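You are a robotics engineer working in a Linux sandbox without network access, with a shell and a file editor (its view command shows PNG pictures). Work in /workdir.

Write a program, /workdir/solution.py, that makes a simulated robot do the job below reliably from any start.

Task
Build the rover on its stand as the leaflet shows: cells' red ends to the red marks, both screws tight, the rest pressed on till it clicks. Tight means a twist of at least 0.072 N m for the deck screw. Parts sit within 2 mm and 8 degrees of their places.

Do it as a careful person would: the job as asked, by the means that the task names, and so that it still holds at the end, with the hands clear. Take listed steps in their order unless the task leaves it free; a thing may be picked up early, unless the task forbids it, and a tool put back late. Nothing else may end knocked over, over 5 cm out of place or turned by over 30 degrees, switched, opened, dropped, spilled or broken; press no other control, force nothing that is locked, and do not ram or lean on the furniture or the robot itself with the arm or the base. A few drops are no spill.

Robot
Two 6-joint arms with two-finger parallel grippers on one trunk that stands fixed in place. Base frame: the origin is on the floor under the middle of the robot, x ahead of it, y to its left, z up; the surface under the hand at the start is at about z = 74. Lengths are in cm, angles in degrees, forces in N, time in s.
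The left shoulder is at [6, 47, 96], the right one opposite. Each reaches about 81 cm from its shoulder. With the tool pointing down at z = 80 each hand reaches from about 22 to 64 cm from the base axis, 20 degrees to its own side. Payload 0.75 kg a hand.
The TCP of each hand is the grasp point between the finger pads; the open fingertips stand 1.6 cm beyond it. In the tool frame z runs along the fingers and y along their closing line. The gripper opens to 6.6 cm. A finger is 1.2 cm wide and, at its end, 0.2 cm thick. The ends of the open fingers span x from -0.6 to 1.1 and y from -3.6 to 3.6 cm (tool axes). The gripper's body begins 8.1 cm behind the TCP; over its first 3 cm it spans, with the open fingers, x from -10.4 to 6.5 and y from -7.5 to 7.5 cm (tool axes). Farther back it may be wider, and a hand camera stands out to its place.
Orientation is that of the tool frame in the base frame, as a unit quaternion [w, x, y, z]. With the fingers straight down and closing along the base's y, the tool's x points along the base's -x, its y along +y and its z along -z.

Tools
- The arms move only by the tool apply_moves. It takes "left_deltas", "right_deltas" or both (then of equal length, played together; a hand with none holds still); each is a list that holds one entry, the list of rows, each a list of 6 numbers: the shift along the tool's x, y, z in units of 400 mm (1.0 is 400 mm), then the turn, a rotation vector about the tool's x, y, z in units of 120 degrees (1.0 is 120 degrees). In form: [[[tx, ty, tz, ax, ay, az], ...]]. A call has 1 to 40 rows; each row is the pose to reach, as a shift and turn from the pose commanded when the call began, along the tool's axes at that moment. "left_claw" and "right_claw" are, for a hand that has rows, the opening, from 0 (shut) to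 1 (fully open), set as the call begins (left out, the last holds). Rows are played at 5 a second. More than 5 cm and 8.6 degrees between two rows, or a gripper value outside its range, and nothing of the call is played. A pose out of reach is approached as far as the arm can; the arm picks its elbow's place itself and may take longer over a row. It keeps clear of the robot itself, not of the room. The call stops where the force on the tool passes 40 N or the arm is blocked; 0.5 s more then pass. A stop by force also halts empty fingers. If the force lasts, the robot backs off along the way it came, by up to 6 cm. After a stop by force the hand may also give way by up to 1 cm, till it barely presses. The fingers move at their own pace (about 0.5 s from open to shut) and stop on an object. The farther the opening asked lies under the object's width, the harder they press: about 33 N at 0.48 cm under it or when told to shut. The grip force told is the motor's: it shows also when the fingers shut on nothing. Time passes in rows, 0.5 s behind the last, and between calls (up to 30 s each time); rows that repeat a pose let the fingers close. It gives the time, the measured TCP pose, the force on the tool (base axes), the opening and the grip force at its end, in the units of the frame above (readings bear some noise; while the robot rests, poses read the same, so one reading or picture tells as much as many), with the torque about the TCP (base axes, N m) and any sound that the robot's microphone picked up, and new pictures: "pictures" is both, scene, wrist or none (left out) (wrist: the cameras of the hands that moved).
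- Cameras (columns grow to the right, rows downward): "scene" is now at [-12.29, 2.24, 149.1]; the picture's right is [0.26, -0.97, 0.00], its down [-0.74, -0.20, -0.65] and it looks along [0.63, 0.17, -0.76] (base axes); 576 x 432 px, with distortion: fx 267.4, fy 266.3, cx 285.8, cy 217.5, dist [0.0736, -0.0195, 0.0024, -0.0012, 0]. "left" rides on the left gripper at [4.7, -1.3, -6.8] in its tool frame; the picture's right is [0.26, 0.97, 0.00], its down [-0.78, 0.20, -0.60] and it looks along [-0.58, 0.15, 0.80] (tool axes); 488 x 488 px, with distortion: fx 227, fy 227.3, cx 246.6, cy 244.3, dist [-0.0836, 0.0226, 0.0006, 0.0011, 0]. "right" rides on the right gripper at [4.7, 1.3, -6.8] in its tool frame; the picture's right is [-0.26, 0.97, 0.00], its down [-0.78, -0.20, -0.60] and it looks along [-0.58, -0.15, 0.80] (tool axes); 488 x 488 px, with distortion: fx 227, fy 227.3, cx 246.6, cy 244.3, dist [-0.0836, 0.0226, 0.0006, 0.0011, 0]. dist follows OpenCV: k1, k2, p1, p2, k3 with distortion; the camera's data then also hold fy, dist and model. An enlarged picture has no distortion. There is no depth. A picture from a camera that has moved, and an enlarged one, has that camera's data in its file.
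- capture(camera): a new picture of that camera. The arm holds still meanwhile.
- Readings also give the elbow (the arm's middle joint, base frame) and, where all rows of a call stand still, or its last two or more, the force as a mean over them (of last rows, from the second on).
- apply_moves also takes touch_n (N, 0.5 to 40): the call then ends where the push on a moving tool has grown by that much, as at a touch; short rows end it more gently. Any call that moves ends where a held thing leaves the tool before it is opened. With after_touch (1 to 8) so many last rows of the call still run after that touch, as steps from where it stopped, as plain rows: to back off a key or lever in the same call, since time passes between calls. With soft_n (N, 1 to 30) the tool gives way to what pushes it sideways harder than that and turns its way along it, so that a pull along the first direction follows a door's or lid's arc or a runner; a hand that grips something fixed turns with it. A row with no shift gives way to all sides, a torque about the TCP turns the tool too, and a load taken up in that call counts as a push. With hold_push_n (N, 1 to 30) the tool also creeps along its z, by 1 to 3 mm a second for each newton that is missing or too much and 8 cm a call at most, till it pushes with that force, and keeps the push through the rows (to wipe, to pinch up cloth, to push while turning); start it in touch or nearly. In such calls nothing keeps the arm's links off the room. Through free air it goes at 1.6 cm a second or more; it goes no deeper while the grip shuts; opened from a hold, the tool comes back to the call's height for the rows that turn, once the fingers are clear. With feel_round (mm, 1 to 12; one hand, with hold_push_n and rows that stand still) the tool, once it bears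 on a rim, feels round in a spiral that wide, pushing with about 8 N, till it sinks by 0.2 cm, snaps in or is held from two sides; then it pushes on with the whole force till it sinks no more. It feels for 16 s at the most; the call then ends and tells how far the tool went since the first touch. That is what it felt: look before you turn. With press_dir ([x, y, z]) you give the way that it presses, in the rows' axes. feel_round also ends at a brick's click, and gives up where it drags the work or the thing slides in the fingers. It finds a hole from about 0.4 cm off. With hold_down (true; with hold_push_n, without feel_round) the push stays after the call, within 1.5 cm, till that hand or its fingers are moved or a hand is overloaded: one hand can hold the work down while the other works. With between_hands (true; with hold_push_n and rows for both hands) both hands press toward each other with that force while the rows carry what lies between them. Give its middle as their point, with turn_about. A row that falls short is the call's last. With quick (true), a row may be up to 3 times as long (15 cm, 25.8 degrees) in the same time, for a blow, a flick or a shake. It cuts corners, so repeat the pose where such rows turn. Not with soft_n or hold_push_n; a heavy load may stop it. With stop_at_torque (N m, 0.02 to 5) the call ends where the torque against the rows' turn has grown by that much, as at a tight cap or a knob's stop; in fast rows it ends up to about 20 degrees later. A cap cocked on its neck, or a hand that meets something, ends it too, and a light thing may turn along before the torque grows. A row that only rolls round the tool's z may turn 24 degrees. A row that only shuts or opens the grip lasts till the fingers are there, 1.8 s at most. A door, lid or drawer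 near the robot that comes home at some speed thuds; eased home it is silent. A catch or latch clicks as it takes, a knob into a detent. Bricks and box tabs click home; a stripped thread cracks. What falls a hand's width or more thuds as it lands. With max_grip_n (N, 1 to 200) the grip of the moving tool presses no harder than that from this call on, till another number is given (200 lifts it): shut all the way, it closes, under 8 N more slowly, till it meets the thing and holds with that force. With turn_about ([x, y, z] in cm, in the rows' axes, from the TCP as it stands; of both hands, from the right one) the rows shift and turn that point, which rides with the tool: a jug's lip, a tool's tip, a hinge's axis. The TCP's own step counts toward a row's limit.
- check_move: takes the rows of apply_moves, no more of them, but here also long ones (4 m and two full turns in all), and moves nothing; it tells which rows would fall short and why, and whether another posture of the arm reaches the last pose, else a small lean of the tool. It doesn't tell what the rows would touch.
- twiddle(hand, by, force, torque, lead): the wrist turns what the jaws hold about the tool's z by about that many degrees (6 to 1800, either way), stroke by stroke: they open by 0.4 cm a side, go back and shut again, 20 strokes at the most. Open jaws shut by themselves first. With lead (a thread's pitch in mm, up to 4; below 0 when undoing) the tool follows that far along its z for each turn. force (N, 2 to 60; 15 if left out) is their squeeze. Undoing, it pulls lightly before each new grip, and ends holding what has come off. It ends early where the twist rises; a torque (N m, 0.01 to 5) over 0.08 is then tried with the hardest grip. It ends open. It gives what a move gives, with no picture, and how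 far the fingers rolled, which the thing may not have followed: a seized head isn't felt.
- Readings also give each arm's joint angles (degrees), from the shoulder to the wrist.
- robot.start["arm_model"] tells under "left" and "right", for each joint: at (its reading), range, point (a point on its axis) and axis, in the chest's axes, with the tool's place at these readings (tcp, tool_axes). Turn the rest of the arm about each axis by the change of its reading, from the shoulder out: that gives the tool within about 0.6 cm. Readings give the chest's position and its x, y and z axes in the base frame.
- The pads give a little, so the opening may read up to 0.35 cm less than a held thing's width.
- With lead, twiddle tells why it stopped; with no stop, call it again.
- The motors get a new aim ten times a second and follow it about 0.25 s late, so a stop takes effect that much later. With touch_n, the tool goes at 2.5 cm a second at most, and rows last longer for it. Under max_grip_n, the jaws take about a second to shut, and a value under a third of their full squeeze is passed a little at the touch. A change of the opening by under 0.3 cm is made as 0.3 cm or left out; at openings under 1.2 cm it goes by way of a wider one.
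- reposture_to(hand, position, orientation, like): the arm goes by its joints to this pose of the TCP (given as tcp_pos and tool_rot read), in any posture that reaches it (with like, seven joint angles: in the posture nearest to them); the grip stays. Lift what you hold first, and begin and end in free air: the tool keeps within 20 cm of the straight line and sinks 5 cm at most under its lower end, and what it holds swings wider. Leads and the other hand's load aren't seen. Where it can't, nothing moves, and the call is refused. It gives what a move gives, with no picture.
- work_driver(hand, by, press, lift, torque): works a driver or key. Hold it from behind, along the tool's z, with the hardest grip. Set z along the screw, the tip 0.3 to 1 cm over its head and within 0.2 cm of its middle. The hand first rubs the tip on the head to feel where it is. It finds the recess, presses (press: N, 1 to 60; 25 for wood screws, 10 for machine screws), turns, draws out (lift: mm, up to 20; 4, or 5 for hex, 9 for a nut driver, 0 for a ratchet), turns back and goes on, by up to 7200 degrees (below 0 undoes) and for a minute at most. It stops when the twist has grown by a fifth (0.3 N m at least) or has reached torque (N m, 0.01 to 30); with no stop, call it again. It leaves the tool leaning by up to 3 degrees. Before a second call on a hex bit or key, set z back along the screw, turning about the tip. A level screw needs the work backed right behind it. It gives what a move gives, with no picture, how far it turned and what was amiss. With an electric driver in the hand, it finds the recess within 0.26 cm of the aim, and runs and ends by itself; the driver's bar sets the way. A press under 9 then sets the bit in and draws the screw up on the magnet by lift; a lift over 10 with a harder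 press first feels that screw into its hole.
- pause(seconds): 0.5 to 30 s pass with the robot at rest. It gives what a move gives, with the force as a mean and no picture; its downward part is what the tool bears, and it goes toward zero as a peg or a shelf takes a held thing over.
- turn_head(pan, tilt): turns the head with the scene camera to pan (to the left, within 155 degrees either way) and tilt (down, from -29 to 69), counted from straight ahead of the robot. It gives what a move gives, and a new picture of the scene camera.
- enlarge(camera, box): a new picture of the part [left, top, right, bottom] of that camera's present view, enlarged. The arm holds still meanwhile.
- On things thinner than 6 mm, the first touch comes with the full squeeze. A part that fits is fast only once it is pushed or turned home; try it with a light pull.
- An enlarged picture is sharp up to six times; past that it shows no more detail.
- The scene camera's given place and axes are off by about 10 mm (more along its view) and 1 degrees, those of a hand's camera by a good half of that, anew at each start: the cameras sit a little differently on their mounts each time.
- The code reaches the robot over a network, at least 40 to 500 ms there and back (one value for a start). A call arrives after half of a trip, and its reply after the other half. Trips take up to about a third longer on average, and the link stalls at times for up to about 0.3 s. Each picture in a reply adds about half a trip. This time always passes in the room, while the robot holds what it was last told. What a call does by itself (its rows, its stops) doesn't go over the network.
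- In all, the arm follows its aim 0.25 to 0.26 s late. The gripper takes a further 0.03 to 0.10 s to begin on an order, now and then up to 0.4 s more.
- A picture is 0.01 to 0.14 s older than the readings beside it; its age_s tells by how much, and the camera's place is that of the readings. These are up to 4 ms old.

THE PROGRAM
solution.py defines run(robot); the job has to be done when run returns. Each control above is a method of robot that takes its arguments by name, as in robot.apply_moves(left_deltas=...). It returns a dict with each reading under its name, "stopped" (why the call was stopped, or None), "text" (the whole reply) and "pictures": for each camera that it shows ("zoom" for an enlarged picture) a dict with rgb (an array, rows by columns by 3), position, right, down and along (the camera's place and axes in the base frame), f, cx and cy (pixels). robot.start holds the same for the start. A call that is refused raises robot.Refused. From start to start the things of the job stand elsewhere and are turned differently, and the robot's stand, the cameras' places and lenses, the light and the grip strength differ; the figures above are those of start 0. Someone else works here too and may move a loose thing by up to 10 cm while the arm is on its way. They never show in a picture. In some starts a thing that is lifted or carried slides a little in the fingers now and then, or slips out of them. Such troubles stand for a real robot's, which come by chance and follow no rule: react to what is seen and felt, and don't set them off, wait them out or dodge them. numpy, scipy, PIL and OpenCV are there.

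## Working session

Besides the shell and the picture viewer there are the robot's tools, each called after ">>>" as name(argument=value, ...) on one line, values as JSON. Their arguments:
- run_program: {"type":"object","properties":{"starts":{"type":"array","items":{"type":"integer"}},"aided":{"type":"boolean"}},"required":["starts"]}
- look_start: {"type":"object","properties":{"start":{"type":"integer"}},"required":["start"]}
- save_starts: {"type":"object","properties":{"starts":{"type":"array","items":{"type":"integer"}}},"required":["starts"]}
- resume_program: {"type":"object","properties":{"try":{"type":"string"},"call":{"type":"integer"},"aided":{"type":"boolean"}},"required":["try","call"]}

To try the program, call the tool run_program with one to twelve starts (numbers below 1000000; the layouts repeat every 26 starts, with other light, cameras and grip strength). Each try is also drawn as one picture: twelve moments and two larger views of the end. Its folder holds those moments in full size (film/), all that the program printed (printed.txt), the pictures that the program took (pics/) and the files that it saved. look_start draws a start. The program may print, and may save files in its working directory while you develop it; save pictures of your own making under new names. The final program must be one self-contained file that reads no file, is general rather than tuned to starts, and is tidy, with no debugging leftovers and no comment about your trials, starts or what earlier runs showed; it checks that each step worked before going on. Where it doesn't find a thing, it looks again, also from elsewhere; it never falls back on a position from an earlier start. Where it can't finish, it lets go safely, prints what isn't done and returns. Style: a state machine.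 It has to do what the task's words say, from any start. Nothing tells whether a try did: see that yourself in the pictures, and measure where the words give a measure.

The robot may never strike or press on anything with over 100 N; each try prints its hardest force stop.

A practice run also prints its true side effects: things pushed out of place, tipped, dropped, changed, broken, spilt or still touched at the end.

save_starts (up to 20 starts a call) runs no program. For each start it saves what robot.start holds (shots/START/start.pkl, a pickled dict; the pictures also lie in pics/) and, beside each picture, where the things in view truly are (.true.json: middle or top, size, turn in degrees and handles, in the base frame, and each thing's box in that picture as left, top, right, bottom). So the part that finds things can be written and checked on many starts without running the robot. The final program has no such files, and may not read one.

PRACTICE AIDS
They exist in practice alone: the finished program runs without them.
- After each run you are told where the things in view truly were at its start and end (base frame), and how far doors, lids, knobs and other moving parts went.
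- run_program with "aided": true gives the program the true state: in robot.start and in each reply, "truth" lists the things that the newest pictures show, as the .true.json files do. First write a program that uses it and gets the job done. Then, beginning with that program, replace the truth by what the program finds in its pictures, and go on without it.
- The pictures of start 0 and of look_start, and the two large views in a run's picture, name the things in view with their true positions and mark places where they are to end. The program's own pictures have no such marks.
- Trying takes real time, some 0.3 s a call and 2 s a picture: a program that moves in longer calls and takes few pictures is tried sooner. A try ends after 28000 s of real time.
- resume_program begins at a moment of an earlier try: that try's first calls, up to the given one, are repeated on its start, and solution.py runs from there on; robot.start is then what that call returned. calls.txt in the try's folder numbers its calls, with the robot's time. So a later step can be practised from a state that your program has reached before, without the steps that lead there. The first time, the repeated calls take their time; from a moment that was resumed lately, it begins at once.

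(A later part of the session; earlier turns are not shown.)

```bash
cd /workdir && cat src/g_plan.py
```

```text
# ---------------------------------------------------------------- planning how to handle a part

class Seat:
    """Where a part belongs on the rover, and how it gets there: along a way, of which the stroke lies in the fit.

    It is pressed at a spot of its frame, or poked at some; with a span, the fingers open that far and grip it there anew.
    If the fit leaves no room for the fingers, the part drops the last bit."""

    def __init__(self, kind, t, stroke, spot, way=-EZ, lean=(0, 0, 0), drop=0.0, pokes=None, span=0):
        self.kind, self.pose, self.stroke, self.way, self.thrust = kind, t, stroke, way, way + lean
        self.goal, self.spot, self.pokes = shift(*-drop * way) @ t, np.array(spot, float), pokes or [spot]
        self.span = span
        self.clicks = kind not in ("motor", "cell", "deck", "screw")
        self.tips_rover = kind in ("motor", "clip", "bumper", "deck", "screw", "antenna", "wheel")
        self.burden = self.thrust * (19 if self.clicks else 8)  # N

    def rocks(self, force):
        """Turns that help the part home. One that is pressed from the side is not rocked in a way that lifts its mate."""
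        sizes = abs(self.pose[:3, :3]) @ (SHAPES[self.kind].high - SHAPES[self.kind].low)
        return [sign * axis * np.clip(14 / abs(sizes @ np.cross(axis, self.way)), 1.3, force / 4.5)
                for axis in ((EX, EY) if self.way[2] else (EZ,)) for sign in (-1, 1)]


SEATS = [Seat("motor", shift(3.6, 3.975, 1.125), 0.8, (0, 0.2, 1.125)),
         Seat("motor", shift(-3.6, 3.975, 1.125) @ spin(0, 180, 0), 0.8, (0, 0.2, -1.125)),
         *[Seat("clip", shift(3.6 * side, 2.2, 0), 2.3, (0, 0, 2.7), lean=(0, -0.1, 0), pokes=[(0, 0, 2.7), (0.5 * side, 0, 2.7)])
           for side in (1, -1)],
         Seat("cell", shift(0, -1.0, 0.925) @ spin(0, 0, 180), 0.4, (0, 0, 0.925), drop=0.45),
         Seat("cell", shift(0, -4.1, 0.925), 0.4, (0, 0, 0.925), drop=0.45),
         Seat("bumper", shift(0, -6.4, 0), 0.95, (0, -0.6, 0.6), lean=(0, 0.15, 0), span=1.4),
         Seat("deck", shift(0, 0, DECK_TOP), 0.85, (0, 0.5, 0)),
         *[Seat("screw", shift(x, y, DECK_TOP + SCREW_RISE), 0.8, (0, 0, 0.41)) for x, y in SCREW_HOLES],
         Seat("controller", shift(0, 0.89, DECK_TOP), 0.6, (0, 0, 1.17), lean=(0, -0.05, 0)),
         Seat("shield", shift(0, 0.6, DECK_TOP + 1.0), 0.6, (0, 0, 1.8), lean=(0, -0.05, 0)),
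         Seat("sonar", shift(0, -4.89, DECK_TOP), 0.7, (0, 0.13, 3.12), lean=(0, 0.15, 0)),
         Seat("antenna", shift(0, 5.08, DECK_TOP), 0.8, (0, 0, 6.0)),
         Seat("red dome", shift(2, -3.1, DECK_TOP), 0.7, (0, 0, 2.0)),
         Seat("green dome", shift(-2, -3.1, DECK_TOP), 0.7, (0, 0, 2.0)),
         *[Seat("wheel", spin(0, 90 - 90 * side, 0) @ shift(5.55, 5.95, 1.125 * side), 1.1, (1.88, 0, 0), -side * EX,
                (0, 0, -0.25)) for side in (1, -1)]]

# Spots of parts, in their frames, on which a hand can hold the rover down.
HOLDS = {"chassis": [(x, y, 0) for x in (-4.35, 4.35) for y in (-3.7, -2.5, -0.8, 0.3)],
         "deck": [(x, y, 0) for x, y in ((-0.7, -2.5), (0.7, -2.5), (0, -2.9), (-1.6, -1.7), (1.6, -1.7), (0, -0.2))],
         "shield": [(0, -0.35, 1.8)]}

# For each kind: the middle of a grip, the line on which the fingers close, the width there, and how poor a grip it is.
DOME_GRIPS = [((0, 0, 1.1), EX, 1.3, 0), ((0, 0, 1.0), EZ, 2.0, 1.5)]
GRIPS = {
    "motor": [((0, y, z), EX, 1.87, abs(y - 0.1)) for y in (0.1, 0.8, -1.6) for z in (0.35, -0.35)]
    + [((0, 0.1, 0), EZ, 2.25, 0.5)],
    "clip": [((0, 0, 1.9), EX, 3.4, 0), ((0, 0, 2.45), EY, 1.2, 0.3)] + [((x, 0, 1.35), EZ, 2.7, 1.5) for x in (-1.5, 1.5)],
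    "cell": [((x, 0, 0), EY, 1.85, 0.5 * abs(x)) for x in (0, -1, 1, -2.2, 2.2)],
    "bumper": [((x, -1.27, 1.2), EY, 0.625, 1) for x in (-0.17, 0.17, -2.4, 2.4)]
    + [((x, -0.44, 0.7), EY, 2.28, 0) for x in (-4.2, 4.2)] + [((x, 0.1, 0.7), EX, 1.4, 0.7) for x in (-4.2, 4.2)],
    "deck": [((0, y, -0.3), EX, 5.79, 0.5 * abs(y - 0.3)) for y in (0.3, -1.2, 1.8, -3.5, 4.1)],
    "screw": [((0, 0, 0.2), EX, 0.9, 0), ((0, 0, -0.43), EZ, 1.68, 2.5)],
    "controller": [((0, y, 0.65), EX, 3.8, 0.6 * abs(y)) for y in (0, -1.5, 1.5)] + [((0, 0, 0.65), EY, 5.6, 0.7)],
    "shield": [((0, 0, 0.75), EX, 3.4, 0), ((0, 0, 1.1), EY, 3.52, 0.3)],
    "sonar": [((0, 0, 0.6), EX, 2.78, 0), ((0, 0.13, 1.9), EX, 4.5, 0.4), ((0, 0.13, 1.56), EZ, 3.12, 1.5)],
    "red dome": DOME_GRIPS, "green dome": DOME_GRIPS,
    "antenna": [((0, 0, 1.1), EX, 1.57, 0), ((0, 0, 2.7), EX, 0.55, 3)],
    "wheel": [((0.93, 0, 0), EY, 5.2, 0), ((0.94, 0, 1.3), EX, 1.88, 1.0)]}
BITES = ((0, 0.25, 0), (0, 0.55, 0.2), (0, 0.02, 0.8), (0.25, 0.2, 0.5), (-0.25, 0.2, 0.5))  # sideways, deep, how poor
SIGHT = unit((-4.4, 0, 8.5))  # from a hand's camera to its fingertips, in their frame
PICK_SLACK, RELEASE_SLACK, HELD_GIVE, APPROACH = 1.1, 0.5, 0.12, 4.0
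RELAY_COST, AWKWARD, STRAY_FORCE, STRAY_SLOPE = 5.0, 9.0, 3.5, 0.25
DRIVER_WIDTH, DRIVER_LIFT, DRIVER_WEIGHT = 4.2, 7.5, 3.0


def symmetries(kind):
    if kind in ROUND:
        return np.array([spin(*ROUND[kind] * angle) for angle in range(0, 360, 15)])
    return np.array([spin(0, 0, angle) for angle in ((0, 180) if kind in ("clip", "shield") else (0,))])


class Grasps:
    """Ways to hold a kind of part, as poses of the fingertips in the part's frame.

    Each has a width, a cost, and a depth by which the fingers may seem to cut into other things."""

    def __init__(self, kind, poses, widths, costs, gives):
        self.kind, self.poses, self.widths, self.costs, self.gives = kind, poses, widths, costs, gives

    def around(self, t):
        """The poses (symmetry, grasp) of the fingertips on a part at a pose."""
        return t @ symmetries(self.kind)[:, None] @ self.poses

    def with_that_of(self, arm):
        return Grasps(self.kind, np.vstack([self.poses, inv(arm.held())[None]]), np.r_[self.widths, arm.opening + 0.1],
                      np.r_[self.costs, 0], np.r_[self.gives, HELD_GIVE])

    def likeness(self, grasp):
        """How alike each of the grasps is to another, from 0 to 1."""
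        apart = np.linalg.norm(self.poses[:, :3, 3] - grasp[:3, 3], axis=1)
        return np.exp(-apart - 3 * np.linalg.norm(self.poses[:, :3, 2] - grasp[:3, 2], axis=1))


@functools.cache
def grasps_of(kind):
    found = []
    for middle, across, width, poor in GRIPS[kind]:
        base = pose(np.c_[np.roll(across, -1), across, np.roll(across, 1)], middle)
        for flip, angle, (side, deep, worse) in itertools.product((0, 180), range(0, 360, 10), BITES):
            found.append((base @ spin(0, angle, 0) @ spin(0, 0, flip) @ shift(side, 0, deep), width, poor + worse, 0.03))
    columns = [np.array(column) for column in zip(*found)]
    if kind in ("screw", "antenna"):  # seen along their axes, these don't show how they sit
        columns[2] += 3 * ramp((abs(columns[0][:, 2, :3] @ SIGHT) - 0.7) / 0.25)
    keep = gaps([Thing(kind, np.eye(4))], *hand_spheres(columns[0], columns[1] + 0.1)).min(1) > -0.03
    return Grasps(kind, *[column[keep] for column in columns])


def way_in(tips):
    """The way on which fingertips come down to their poses: half along the fingers, half from above."""
    return APPROACH * unit(tips[..., :3, 2] - EZ)


def backed(tips, way):
    out = tips.copy()
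    out[..., :3, 3] -= way
    return out


def over_table(tips, opening):
    """How high the lowest corner of the fingertips is over the table."""
    return tips[..., 2, 3] - 0.5 * abs(tips[..., 2, 0]) - (opening / 2 + 0.15) * abs(tips[..., 2, 1]) - TABLE_TOP


def shortfall(room, wanted, weight):
    return np.where(room < 0, np.inf, weight * ramp(1 - room / wanted) ** 2)


def hand_costs(arm, tips, openings, things, lead_in, gives=0.03, slack=0.0):
    """How awkward it is for an arm to work at poses (..., 4, 4) of its fingertips; infinite where it can't.

    The hand comes and goes on its usual way, and also on a lead-in, with the fingers closer by the slack."""
    shape, tips = tips.shape[:-2], tips.reshape(-1, 4, 4)
    openings, gives = (np.broadcast_to(values, shape).ravel() for values in (openings, gives))
    costs = np.full(len(tips), np.inf)
    lowest = over_table(tips, openings) + gives
    body = (tips[:, 2, :3] @ HAND_SPHERES[:, :3].T - HAND_SPHERES[:, 3]).min(1) + tips[:, 2, 3] - TABLE_TOP
    live = np.nonzero((lowest > 0) & (body > 0))[0]
    ways = [way_in(tips[live]), np.broadcast_to(lead_in, (len(live), 3))]
    joints = arm.solve(np.array([tips[live]] + [backed(tips[live], way) for way in ways]))
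    margin = joint_margin(joints).min(0)
    found = (shortfall(margin, 12, 3) + shortfall(margin, 4, 8) + shortfall(lowest[live], 0.2, 1.5)
             + shortfall(body[live] - 0.4, 1.7, 4) + 0.6 * (1 + tips[live, 2, 2])
             + 4 * ramp((0.8 - tips[live, 2, :3] @ unit(arm.mount[:3, 3])) / 0.5) ** 2)
    if things:
        some = np.nonzero(found < np.inf)[0]
        room = np.inf
        for way, closer in zip(ways, (0, slack)):
            centres, radii = arm.spheres(joints[0, some], openings[live[some]] - closer, False)
            for share in (0, 0.2, 0.5, 1):
                room = np.minimum(room, gaps(things, centres - way[some, None] * share, radii))
        found[some] += (shortfall(room[:, radii == 0].min(1) + gives[live[some]], 0.4, 5)
                        + shortfall(room[:, radii > 0].min(1) - 0.2, 1.9, 7))
    costs[live] = found
    return costs.reshape(shape)


def easiest(arms, tips, openings, penalties, things, lead_in=-2.5 * EZ):
    """Of many poses of the fingertips the least awkward one for any of some arms, as cost, arm and index."""
    best, (openings, penalties) = (np.inf, None, None), np.broadcast_arrays(openings, penalties, tips[:, 0, 0])[:2]
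    for arm in arms:
        costs = hand_costs(arm, tips, openings, (), lead_in) + penalties
        for some in np.array_split(np.argsort(costs), len(costs) // 300 + 1):
            if costs[some[0]] >= best[0]:
                break
            found = hand_costs(arm, tips[some], openings[some], things, lead_in) + penalties[some]
            if found.min() < best[0]:
                best = found.min(), arm, some[found.argmin()]
    return best


class Options:
    """For each arm and grasp, the cheapest of some variants of a pose of the fingertips.

    Obstacles are taken into account only for those that come into question."""

    def __init__(self, bench, tips, openings, penalties, gives, things, lead_in=-2.5 * EZ, slack=0.0):
        self.bench, self.tips, self.things, self.lead_in, self.slack = bench, tips, things, lead_in, slack
        self.openings, self.penalties, self.gives = (np.broadcast_to(values, tips.shape[:2]) for values in (
            np.minimum(openings, FULL_OPENING), penalties, gives))
        self.all = np.array([hand_costs(arm, tips, self.openings, (), lead_in, gives) for arm in bench.arms]) + penalties
        self.costs, self.checked, self.extra = self.all.min(1), np.zeros(self.all.shape, bool), np.zeros(self.all.shape)

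    def check(self, side, grasp, rest):
        """Whether the best variant of a grasp was checked already; if not, the most promising options now are."""
        if self.checked[side, self.all[side, :, grasp].argmin(), grasp]:
            return True
        promise = np.where(self.checked[side], np.inf, self.all[side] + rest)
        promise[self.all[side, :, grasp].argmin(), grasp] = -1
        order = np.argsort(promise.ravel())[:60]
        some = np.unravel_index(order[promise.ravel()[order] < np.inf], promise.shape)
        self.all[side][some] = self.penalties[some] + self.extra[side][some] + hand_costs(
            self.bench.arms[side], self.tips[some], self.openings[some], self.things, self.lead_in, self.gives[some],
            self.slack)
        self.checked[side][some], self.costs = True, self.all.min(1)
        return False

    def disfavour(self, side, tips, cost):
        """Gives an extra cost to the options with an arm's fingertips near a pose. False if they had it already."""
        alike = np.linalg.norm((self.tips - tips)[..., :3, :] * [1, 1, 1, 0.3], axis=(2, 3)) < 0.6
        more = np.maximum(cost * alike - self.extra[side], 0)
        self.extra[side] += more
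        self.all[side] += more
        self.costs = self.all.min(1)
        return more.any()

    def chosen(self, side, grasp):
        variant = self.all[side, :, grasp].argmin()
        return self.tips[variant, grasp], self.openings[variant, grasp]


def pick_options(bench, part, grasps, shunned, things):
    """The grasps on a lying part, also askew: it then turns into line as the fingers close."""
    straight = grasps.around(part.pose)
    tips, askew = [], np.repeat([0, -12, 12, -24, 24], len(straight))[:, None]
    for angle in askew[::len(straight), 0]:
        tips.append(straight.copy())
        tips[-1][..., :3, :3] = turn(0, 0, angle) @ straight[..., :3, :3]
    tips = np.concatenate(tips)
    penalties = grasps.costs + abs(askew) / 6 + 8 * tips[..., 2, 1] ** 2 + 2 * sum(map(grasps.likeness, shunned))
    return Options(bench, tips, grasps.widths + PICK_SLACK + abs(askew) * (0.02 + 0.008 * grasps.widths), penalties,
                   grasps.gives, things)


def pick_cost(bench, part, things):
    """How awkward it is to get any proper grasp on a part among things."""
    options = pick_options(bench, part, grasps_of(part.kind), (), things)
    while options.costs.min() < np.inf and not options.check(*np.unravel_index(options.costs.argmin(), options.costs.shape), 0):
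        pass
    return options.costs.min()


def holding_options(bench, arm, grasps):
    """The one option of an arm that holds a part already, by the last of the grasps."""
    options = Options(bench, grasps.around(arm.tips() @ arm.held())[:1], arm.opening, np.inf, 0, ())
    options.checked[:], options.costs[bench.arms.index(arm), -1] = True, 0
    return options


def free_places(bench, part, count):
    """Places on the table that are well clear of everything else, spread out and near to the arms."""
    places = np.array(list(itertools.product(np.arange(24, 56.0), np.arange(-50, 51.0), [TABLE_TOP + 0.6])))
    places = places[bench.inside(places) > 0.5 * part.shape.radius - 2]
    room = gaps(bench.things([part]), places, most=7.0)
    chosen = []
    while len(chosen) < count and len(places):
        best = (room - 0.05 * places[:, 0] - 0.03 * abs(places[:, 1])).argmax()
        chosen.append(places[best] - 0.6 * EZ)
        apart = np.linalg.norm(places - places[best], axis=1) > 8
        places, room = places[apart], room[apart]
    return chosen


class Plan:
    """The next move with a part: to its seat if one grasp will do for that, else to a place on the table."""

    def __init__(self, bench, part, seat, relays, shunned):
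        self.part, self.cost, grasps = part, np.inf, grasps_of(part.kind)
        holder = next((arm for arm in bench.arms if arm.load is part), None)
        grasps = grasps.with_that_of(holder) if holder else grasps
        self.picks = (holding_options(bench, holder, grasps) if holder
                      else pick_options(bench, part, grasps, shunned, bench.things()))
        penalties = 2 * grasps.costs + 4 * sum(map(grasps.likeness, shunned))
        self.stops = [Options(bench, grasps.around(bench.rover @ seat.goal), grasps.widths + RELEASE_SLACK, penalties,
                              grasps.gives, bench.things([part]), bench.rover[:3, :3] @ seat.way * (seat.stroke + 1.5),
                              RELEASE_SLACK)]
        if relays:
            self.add_stops(bench, grasps)
        for _ in range(300):
            moves = self.cheapest()
            if not moves or (all([options.check(side, grasp, rest) for options, side, grasp, rest in moves])
                             and self.leaves_room(bench, seat, *moves[-1][1:3])):
                break
        else:
            return
        if moves:
            (_, side, grasp, rest), (stop, *_) = moves[:2]
            self.arm, self.cost = bench.arms[side], self.picks.costs[side, grasp] + rest[grasp]
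            self.grasp, self.width = grasps.poses[grasp], grasps.widths[grasp]
            tips, self.opening = self.picks.chosen(side, grasp)
            self.pick = inv(part.pose) @ tips
            self.goal, self.direct = stop.chosen(side, grasp)[0] @ inv(self.grasp), stop is self.stops[0]

    def leaves_room(self, bench, seat, side, grasp):
        """Whether a way of fitting the part stands; one that keeps the other hand from holding the rover gets dearer."""
        stop, (tips, opening) = self.stops[0], self.stops[0].chosen(side, grasp)
        if not seat.tips_rover:
            return True
        hold, _ = holding_pose(bench, bench.arms[side], [backed(tips, stop.lead_in), tips], opening,
                               apply(bench.rover @ seat.pose, seat.spot), seat.burden)
        return hold is not None or not stop.disfavour(side, tips, 14 if seat.clicks else 7)

    def add_stops(self, bench, grasps):
        kind, others = self.part.kind, bench.things([self.part])
        for place in free_places(bench, self.part, 9):
            for rest, risk in TABLE_RESTS[kind]:
                for t in yawed(kind, [rest], place, 20):
                    room = gaps(others, apply(t, SHAPES[kind].hull)).min()
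                    if room > 1:
                        tips = grasps.around(t)
                        tips = tips if upright(kind, t) or kind not in ROUND else tips[::12]
                        self.stops.append(Options(bench, tips, grasps.widths + PICK_SLACK,
                                                  grasps.costs + risk + (3 - room) / 4, grasps.gives, others))

    def cheapest(self):
        """The cheapest chain of pickings and settings down, each as options, arm, grasp and the cost of the rest."""
        costs = np.array([stop.costs for stop in self.stops])
        onward = [np.r_[0, np.full(len(costs) - 1, np.inf)]]
        for _ in range(2 if len(costs) > 1 else 0):
            carried = (costs + onward[-1][:, None, None]).min(0)
            onward.append(np.r_[0, RELAY_COST + (costs[1:] + carried).min((1, 2))])
        moves, source = [], self.picks
        for later in onward[::-1]:
            options = costs + later[:, None, None]
            total = source.costs + options.min(0)
            if total.min() == np.inf:
                return None
            side, grasp = np.unravel_index(total.argmin(), total.shape)
            stop = self.stops[options[:, side, grasp].argmin()]
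            moves += [(source, side, grasp, options.min(0)[side]), (stop, side, grasp, source.costs[side])]
            if stop is self.stops[0]:
                return moves
            source = stop


class Shift:
    """A plan to pinch a part anyhow and put it down at a free place, where it is easier to get at."""

    def __init__(self, bench, part, holder=None):
        self.part, self.width, self.direct = part, None, False
        if holder:
            self.cost, self.arm, tips, self.opening = 0, holder, holder.tips(), holder.opening + PICK_SLACK
            part.pose = tips @ holder.held()
        else:
            self.cost, self.arm, tips, self.opening = self.pinch(bench, part, bench.things())
        places, others = free_places(bench, part, 9), bench.things([part])
        if self.cost == np.inf or not places:
            self.cost = np.inf
            return
        self.pick = self.grasp = inv(part.pose) @ tips
        to_plumb = Rotation.align_vectors([-EZ], [tips[:3, 2]])[0].as_rotvec(degrees=True)
        for share in (0, 0.33, 0.67, 1):
            tipped = spin(*share * to_plumb) @ part.pose
            points = apply(tipped, part.shape.hull)
            foot = np.r_[points.mean(0)[:2], min(points[:, 2].min(), over_table(tipped @ self.grasp, self.opening) + TABLE_TOP)]
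            goals = np.array([shift(*place) @ spin(0, 0, yaw) @ shift(*-foot) @ tipped
                              for place in places for yaw in range(0, 360, 10)])
            room = np.array([gaps(others, apply(t, part.shape.hull)).min() for t in goals])
            cost, _, best = easiest([self.arm], goals @ self.grasp, self.opening, shortfall(room - 0.5, 2.5, 4), others)
            if cost < np.inf:
                self.goal = goals[best]
                return
        self.cost = np.inf

    @staticmethod
    def pinch(bench, part, things):
        """The least awkward of many pinches on the middles of a part's pieces, as cost, arm, pose and opening."""
        random, sizes = bench.random, np.diff(part.shape.bounds, axis=1)[:, 0]
        middles = np.vstack([(part.shape.bounds.mean(1) + share * sizes * np.eye(3)[sizes.argmax(1)])[sizes.min(1) > 0.3]
                             for share in (0, 0, -0.25, 0.25)])
        low, high = np.array([(-180, 115, -35, -0.3, 0.1, 1.3), (360, 180, 35, 0.3, 0.55, FULL_OPENING)])

        def poses(choices):
            """Each choice holds three angles, two depths of the bite, the opening, a half turn and a piece."""
            tips = np.tile(np.eye(4), (len(choices), 1, 1))
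            tips[:, :3, :3] = Rotation.from_euler("ZYZ", choices[:, :3] + choices[:, 6:7] * EZ, degrees=True).as_matrix()
            tips[:, :3, 3] = apply(part.pose, choices[:, 7:]) + (tips[:, :3, [0, 2]] @ choices[:, 3:5, None])[..., 0]
            return tips

        def best_of(arm, choices):
            tips = poses(choices)
            across = abs(tips[:, :3, 1] @ part.pose[:3, :3])
            if part.kind in ROUND:
                across = np.c_[across @ ROUND[part.kind], np.linalg.norm(across * (1 - ROUND[part.kind]), axis=1)]
            bite = np.minimum(choices[:, 4], 0.55 - abs(choices[:, 3])) + 0.15 * (part.kind not in ROUND or part.kind == "screw")
            penalties = (8 * (1 - across.max(1)) + 8 * tips[:, 2, 1] ** 2 + 0.15 * choices[:, 5] + 16 * ramp(1 - bite / 0.45) ** 2
                         + 0.3 * np.linalg.norm(choices[:, 7:] - part.shape.centre, axis=1))
            cost, _, best = easiest([arm], tips, choices[:, 5], penalties, things)
            return cost, choices[best or 0]

        def drawn_by_lot(count):
            return np.c_[random.uniform(low, high, (count, 6)), random.choice((0, 180), count), random.choice(middles, count)]

        found = []
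        for arm in bench.arms:
            choices = drawn_by_lot(30000)
            margins = joint_margin(arm.solve(poses(choices)))
            angles = random.choice(choices[margins >= min(-4, np.quantile(margins, 0.98)), :3], len(choices))
            cost, choice = best_of(arm, np.c_[angles, choices[:, 3:]])
            for scale in (1, 0.6, 0.3, 0.15) * int(cost < np.inf):
                choices = np.tile(choice, (1500, 1))
                choices[1:, :6] += scale * random.normal(0, (12, 6, 10, 0.15, 0.1, 0.5), (1499, 6))
                choices[:, :6] = np.clip(choices[:, :6], low, high)
                cost, choice = best_of(arm, choices)
            found.append((cost, arm, poses(choice[None])[0], choice[5]))
        return min(found, key=lambda option: option[0])


def shift_plan(bench, part):
    """The best plan to shift a part, or, if that makes it much easier, first one that is in the way."""
    plan = Shift(bench, part)
    for other in sorted(bench.loose, key=lambda other: norm(other.centre - part.centre)):
        if plan.cost > AWKWARD and other is not part and norm(other.centre - part.centre) < 20 and other.shifts < 2:
            if Shift.pinch(bench, part, bench.things([other]))[0] + 3 < plan.cost:
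                first = Shift(bench, other)
                if first.cost < plan.cost:
                    return first
    return plan


def best_plan(bench, parts, seat, shunned=()):
    """The best plan for any of some like parts; grasps like the shunned ones are avoided."""
    best = min((Plan(bench, part, seat, False, shunned) for part in parts), key=lambda plan: plan.cost)
    if best.cost > RELAY_COST + 3:
        best = min([best] + [Plan(bench, part, seat, True, shunned) for part in parts], key=lambda plan: plan.cost)
    for part in parts:
        if best.cost == np.inf:
            holder = next((arm for arm in bench.arms if arm.load is part), None)
            best = Shift(bench, part, holder) if holder else shift_plan(bench, part)
    if best.cost == np.inf:
        raise Trouble(f"there is no way to bring the {seat.kind} to its place")
    return best


def pressing_pose(arms, points, penalties, way, things):
    """The easiest pose of shut fingertips that press along a way on one of some points, as cost, arm, pose and point."""
    angles = np.array(list(itertools.product(range(0, 360, 20), (0, 14, 28, 40, 50, 60), range(0, 360, 30))))
    tips = np.tile(np.eye(4), (len(angles), 1, 1))
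    tips[:, :3, :3] = (Rotation.align_vectors([way], [EZ])[0] * Rotation.from_euler("ZYZ", angles, degrees=True)).as_matrix()
    tips[:, :3, 3] = -np.clip(3 * tips[:, :3, 0] @ way, -0.5, 0.5)[:, None] * tips[:, :3, 0]
    awkward = angles[:, 1] ** 2 / 900 + 3 * abs(tips[:, :3, 1] @ way)
    placed = np.concatenate([shift(*point) @ tips for point in points])
    cost, arm, best = easiest(arms, backed(placed, 0.45 * way), 0, np.add.outer(penalties, awkward).ravel(), things, 2 * way)
    return (cost, arm, placed[best], best // len(tips)) if arm else (cost, None, None, None)


def holding_spots(bench):
    return np.array([apply(thing.pose, spot) for thing in bench.fitted for spot in HOLDS.get(thing.kind, ())])


def holding_pose(bench, arm, poses, opening, place, force):
    """Where and how hard the other hand holds the rover down while an arm goes through some poses and presses at a place.

    The force, in the rover's frame, may stray; it must not tip the rover over any edge of what the stand bears."""
    spots, place = holding_spots(bench), apply(inv(bench.rover), place)
    outward, reach = BORNE[:, :2], BORNE[:, 2]
    forces = force + STRAY_FORCE * np.vstack([normals(force), -normals(force)])
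    moments = ((place[2] + 0.3) * forces[:, :2] @ outward.T - forces[:, 2:] * (outward @ place[:2] - reach)).max(0)
    local = apply(inv(bench.rover), spots)
    levers = reach - local[:, :2] @ outward.T - STRAY_SLOPE * (local[:, 2:] + 0.3)
    needed = np.maximum(moments / np.maximum(levers, 0.3), 0).max(1)
    things = bench.things() + [thing for tips in poses + [backed(poses[-1], way_in(poses[-1]))]
                               for thing in obstacles(arm, arm.solve(tips), opening)]
    _, helper, tips, best = pressing_pose([arm.partner], spots, needed / 3 + 6 * ramp(0.6 - levers.min(1)), -EZ, things)
    return (tips, np.clip(needed[best] + 5, 10, 22)) if helper else (None, 0)


def clamping_poses(bench, arm, seat):
    """Poses in which an arm grips the middle of the bumper's bar, one finger midway between the posts, as cost and pose."""
    things, tilts = [thing for thing in bench.things() if thing.kind != seat.kind], np.arange(-5, 16, 2.5)
    for yaw in (0, 180):
        tips = np.array([bench.rover @ seat.pose @ shift(0, -1.27, 3.2) @ spin(0, 0, yaw) @ spin(0, 180 - tilt, 0)
                         @ shift(0.19, 0, 2.2) for tilt in tilts])
        cost, _, best = easiest([arm], tips, seat.span, abs(tilts - 5) / 5, things)
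        yield cost, tips[best or 0]


def poking_pose(bench, seat, spot):
    """The arm and the pose with which to press on a spot of a part, best so that the other hand can hold the rover."""
    found, way = [], bench.rover[:3, :3] @ seat.way
    for arm in bench.arms:
        for cost, tips in clamping_poses(bench, arm, seat) if seat.span else [
                pressing_pose([arm], [spot], [0], way, bench.things())[::2]]:
            if cost < np.inf:
                unheld = seat.tips_rover and holding_pose(bench, arm, [tips], seat.span, spot, seat.burden)[0] is None
                found.append((cost + 14 * unheld + bench.random.random(), arm, tips))
    return min(found, key=lambda option: option[0], default=(0, None, None))[1:]


def driving_pose(bench, arm, grasp, head):
    """The easiest pose of the driver with its bit on a screw's head, and its cost."""
    poses = np.array([shift(*head) @ spin(0, 0, yaw) for yaw in range(0, 360, 5)])
    cost, _, best = easiest([arm], poses @ grasp, DRIVER_WIDTH, 0, bench.things([bench.driver]))
    return poses[best or 0], cost


def driver_grasp(bench, heads):
    """An arm and a grasp on the driver's side with which it gets to the screws, and from which its camera sees the bit."""
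    found = []
    for arm, yaw, tilt, height, bite in itertools.product(bench.arms, range(0, 360, 90), range(40, 95, 10), (13.3, 15.3),
                                                          (0.9, 1.5)):
        grasp = shift(0, 0, height) @ spin(0, 0, yaw) @ spin(0, 180 - tilt, 0) @ spin(0, 0, 180) @ shift(0, 0, bite)
        eye = apply(grasp, arm.mount[:3, 3])
        cost = hand_costs(arm, (bench.driver.pose @ grasp)[None], FULL_OPENING, bench.things(), -DRIVER_LIFT * EZ)[0]
        cost += 8 * ramp((0.26 - abs(eye[:2]).max() / eye[2]) / 0.08) + (1.5 - bite)
        for head in heads:
            cost += driving_pose(bench, arm, grasp, head)[1] if cost < np.inf else 0
        found.append((cost, arm, grasp))
    cost, arm, grasp = min(found, key=lambda option: option[0])
    if cost == np.inf:
        raise Trouble("there is no way to bring the driver to the screws")
    return arm, grasp
```

```bash
cd /workdir && sed -n 318,450p src/h_job.py
```

```text
        """Has the other hand hold the rover down, which would tip on its stand when pressed at a place. True if it does."""
        bench, arm, helper = self.bench, self.arm, self.arm.partner
        hold, firmness = holding_pose(bench, arm, [arm.tips(), tips], arm.opening + RELEASE_SLACK, place, force)
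        note('  hold', round(firmness), firmness and apply(inv(bench.rover), hold[:3, 3]), firmness and round(angle_between(hold[:3, 2], -EZ)))
        if hold is None or self.failures >= 6:
            return False
        bench.go(helper, helper.solve(backed(hold, -2 * EZ)), 0)
        self.land(helper, hold, -EZ)
        helper.push(hold, 0 * EZ, -firmness * EZ, np.zeros(3))
        return True

    def lift_off(self):
        """Lifts the hand that held the rover down."""
        helper = self.arm.partner
        if not helper.parked and self.bench.room(helper, helper.joints) < 1:
            helper.relax()
            helper.slide(shift(0, 0, 2) @ helper.tips(), MEDIUM)

    def ease_off(self):
        self.lift_off()
        self.bench.park(self.arm.partner)

    def press(self, seat, tips, point, play=np.inf):
        """Pushes harder and harder on a point of the fingertips' frame, and rocks the part, till there is a sound.

        The push leans against any drift to the side. False if a light one leaves the point short by more than some play."""
        arm, rover = self.arm, self.bench.rover[:3, :3]
        way, pivot, start = rover @ seat.way, apply(tips, point), apply(arm.tips(), point)
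        force = PUSHES[0] * rover @ seat.thrust
        arm.push(tips, 0 * force, force, point)
        report(self, PUSHES[0])
        if "snap" not in arm.heard and (pivot - apply(arm.tips(), point)) @ way > play:
            return False
        felt = 0
        for size in PUSHES[1:]:
            size = size if felt < MOST_FORCE - 5 else force @ way
            for rock in [0 * EZ] + (seat.rocks(size) + [0 * EZ] if size > PUSHES[1] else []):
                drift, felt = apply(arm.tips(), point) - start, max(felt, norm(arm.force))
                if "snap" in arm.heard or "pop" in arm.heard or norm(drift) > 0.7 or felt > MOST_FORCE:
                    return True
                before, force = force, size * rover @ seat.thrust - np.clip(20 * (drift - way * (drift @ way)), -4, 4)
                arm.push(nudged(tips, pivot, np.r_[0, 0, 0, rover @ rock]), before, force, point, 2 if rock.any() else 4)
                if "snap" in arm.heard or not rock.any(): report(self, size)
            felt = max(felt, norm(arm.force))
        return True

    def lower(self, goal, way, stroke, look, search, tries):
        """Lowers the load along a way into a fit. Where it catches, stirs it round; then lifts it, looks and tries again.

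        Yields the pose meant for the fingertips whenever the load seems to have gone in."""
        arm, kind = self.arm, self.arm.load.kind
        middle = arm.load.shape.bounds.mean((0, 1)) * (kind != "driver")

        def tips(short):
            return shift(*aside - way * short) @ goal @ inv(arm.held())

        def carried(state):
            return arm.tips(None, state) @ arm.held(state)

        def offset():
            return apply(carried(arm.state), middle) - apply(goal, middle)

        def gap():
            return -offset() @ way * ("snap" not in arm.heard)

        def advance(short):
            arm.slide(tips(short), CREEP, free=False)
            if not short and kind != "screw":
                arm.push(tips(0), way * 0, way * 3, apply(arm.held(), middle), 2)
            report(self, round(short, 2), goal)

        stages = [(stroke - past, stroke - past + lag) for past, lag in ((0.45, 0.25), (1.2, 0.5)) if stroke > past + 0.1]
        stages.append((0, max(0.25, 0.12 * stroke)))
        for _ in range(tries):
            aside, stirs = search.best(), [] if kind in ("screw", "driver") else list(STIRS)
            search.missed(aside)
            arm.slide(tips(stroke + 0.35))
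            look()
            arm.settle(tips(stroke + 0.3), (0.045, 0.5))
            report(self, f'aim {(100 * self.bench.rover[:3, :3].T @ aside).round().astype(int)}', goal)
            for short, caught in stages:
                advance(short)
                while (before := gap()) > caught and stirs:
                    radius = stirs.pop(0)
                    arm.stir(tips(before), apply(arm.held(), middle), radius * normals(way), 10 * radius * way, 3 * way)
                    report(self, f'stir{radius}', goal)
                    if gap() < before - 0.15:
                        aside = offset() - way * (offset() @ way)
                        advance(short)
                if gap() > caught:
                    break
            else:
                yield tips(0)
            left = gap()
            arm.relax()
            if abs(left - stroke) < 0.3:
                arm.touches(carried, middle, way, left - stroke)
            arm.slide(shift(*way * (gap() - stroke - 0.4)) @ arm.tips())

    def insert(self):
        """Brings the part into its seat, presses it home if it is one that clicks, and lets go."""
        bench, arm, part, seat, goal = self.bench, self.arm, self.arm.load, self.todo[0], self.plan.goal
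        look = functools.partial(self.look_at_rover, arm, apply(goal, part.shape.hull))
        self.look_at_rover(arm, apply(bench.rover, bench.built.hull))
        firm = not seat.tips_rover or self.steady(goal @ inv(arm.held()), apply(goal, seat.spot), seat.burden)
        arm.heard = ""
        for tips in self.lower(goal, bench.rover[:3, :3] @ seat.way, seat.stroke, look,
                               Search(bench.rover[:3, :3] @ seat.way), 2 + self.watches):
            if seat.span or not (seat.clicks and firm) or self.press(seat, tips, apply(arm.held(), seat.spot), 0.2):
                break
        else:
            if self.watches < 2:
                return self.watch
            self.retries = 0
            raise Trouble(f"the {part.kind} does not go into its place")
        part.pose, part.perched, self.placed = bench.rover @ seat.pose, True, part
        bench.loose.append(part)
        self.release(RELEASE_SLACK)
        if arm.heard.rfind("snap") > arm.heard.rfind("pop"):
            return self.advance
        return self.mend if "pop" in arm.heard and "snap" not in arm.heard else self.check

    def watch_load(self, points):
        """Has the other hand's camera look at some points of the load from two sides. Gives from how many it saw them."""
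        bench, arm, helper, middle = self.bench, self.arm, self.arm.partner, points.mean(0)
        self.lift_off()
        postures = bench.viewpoints(helper, middle, (5, 8, 11), (20, 40, 55, 70))
        sights, seen_from = unit((helper.tips(postures) @ helper.mount)[:, :3, 3] - middle), []
        in_the_way = gaps(obstacles(arm, arm.joints)[:1] + bench.fitted, middle + np.arange(2, 14.0)[:, None, None] * sights)
        costs = 3 * abs(sights[:, 2] - 0.5) + 2 * ramp(0.3 - in_the_way).sum(0) + 0.3 * bench.random.random(len(postures))
        for _ in range(min(4, len(postures))):
            alike = sum(abs(unit(sights[:, :2]) @ side) for side in seen_from)
            best = (costs + 2 * alike + np.linalg.norm(postures - helper.joints, axis=1) / 300).argmin()
```

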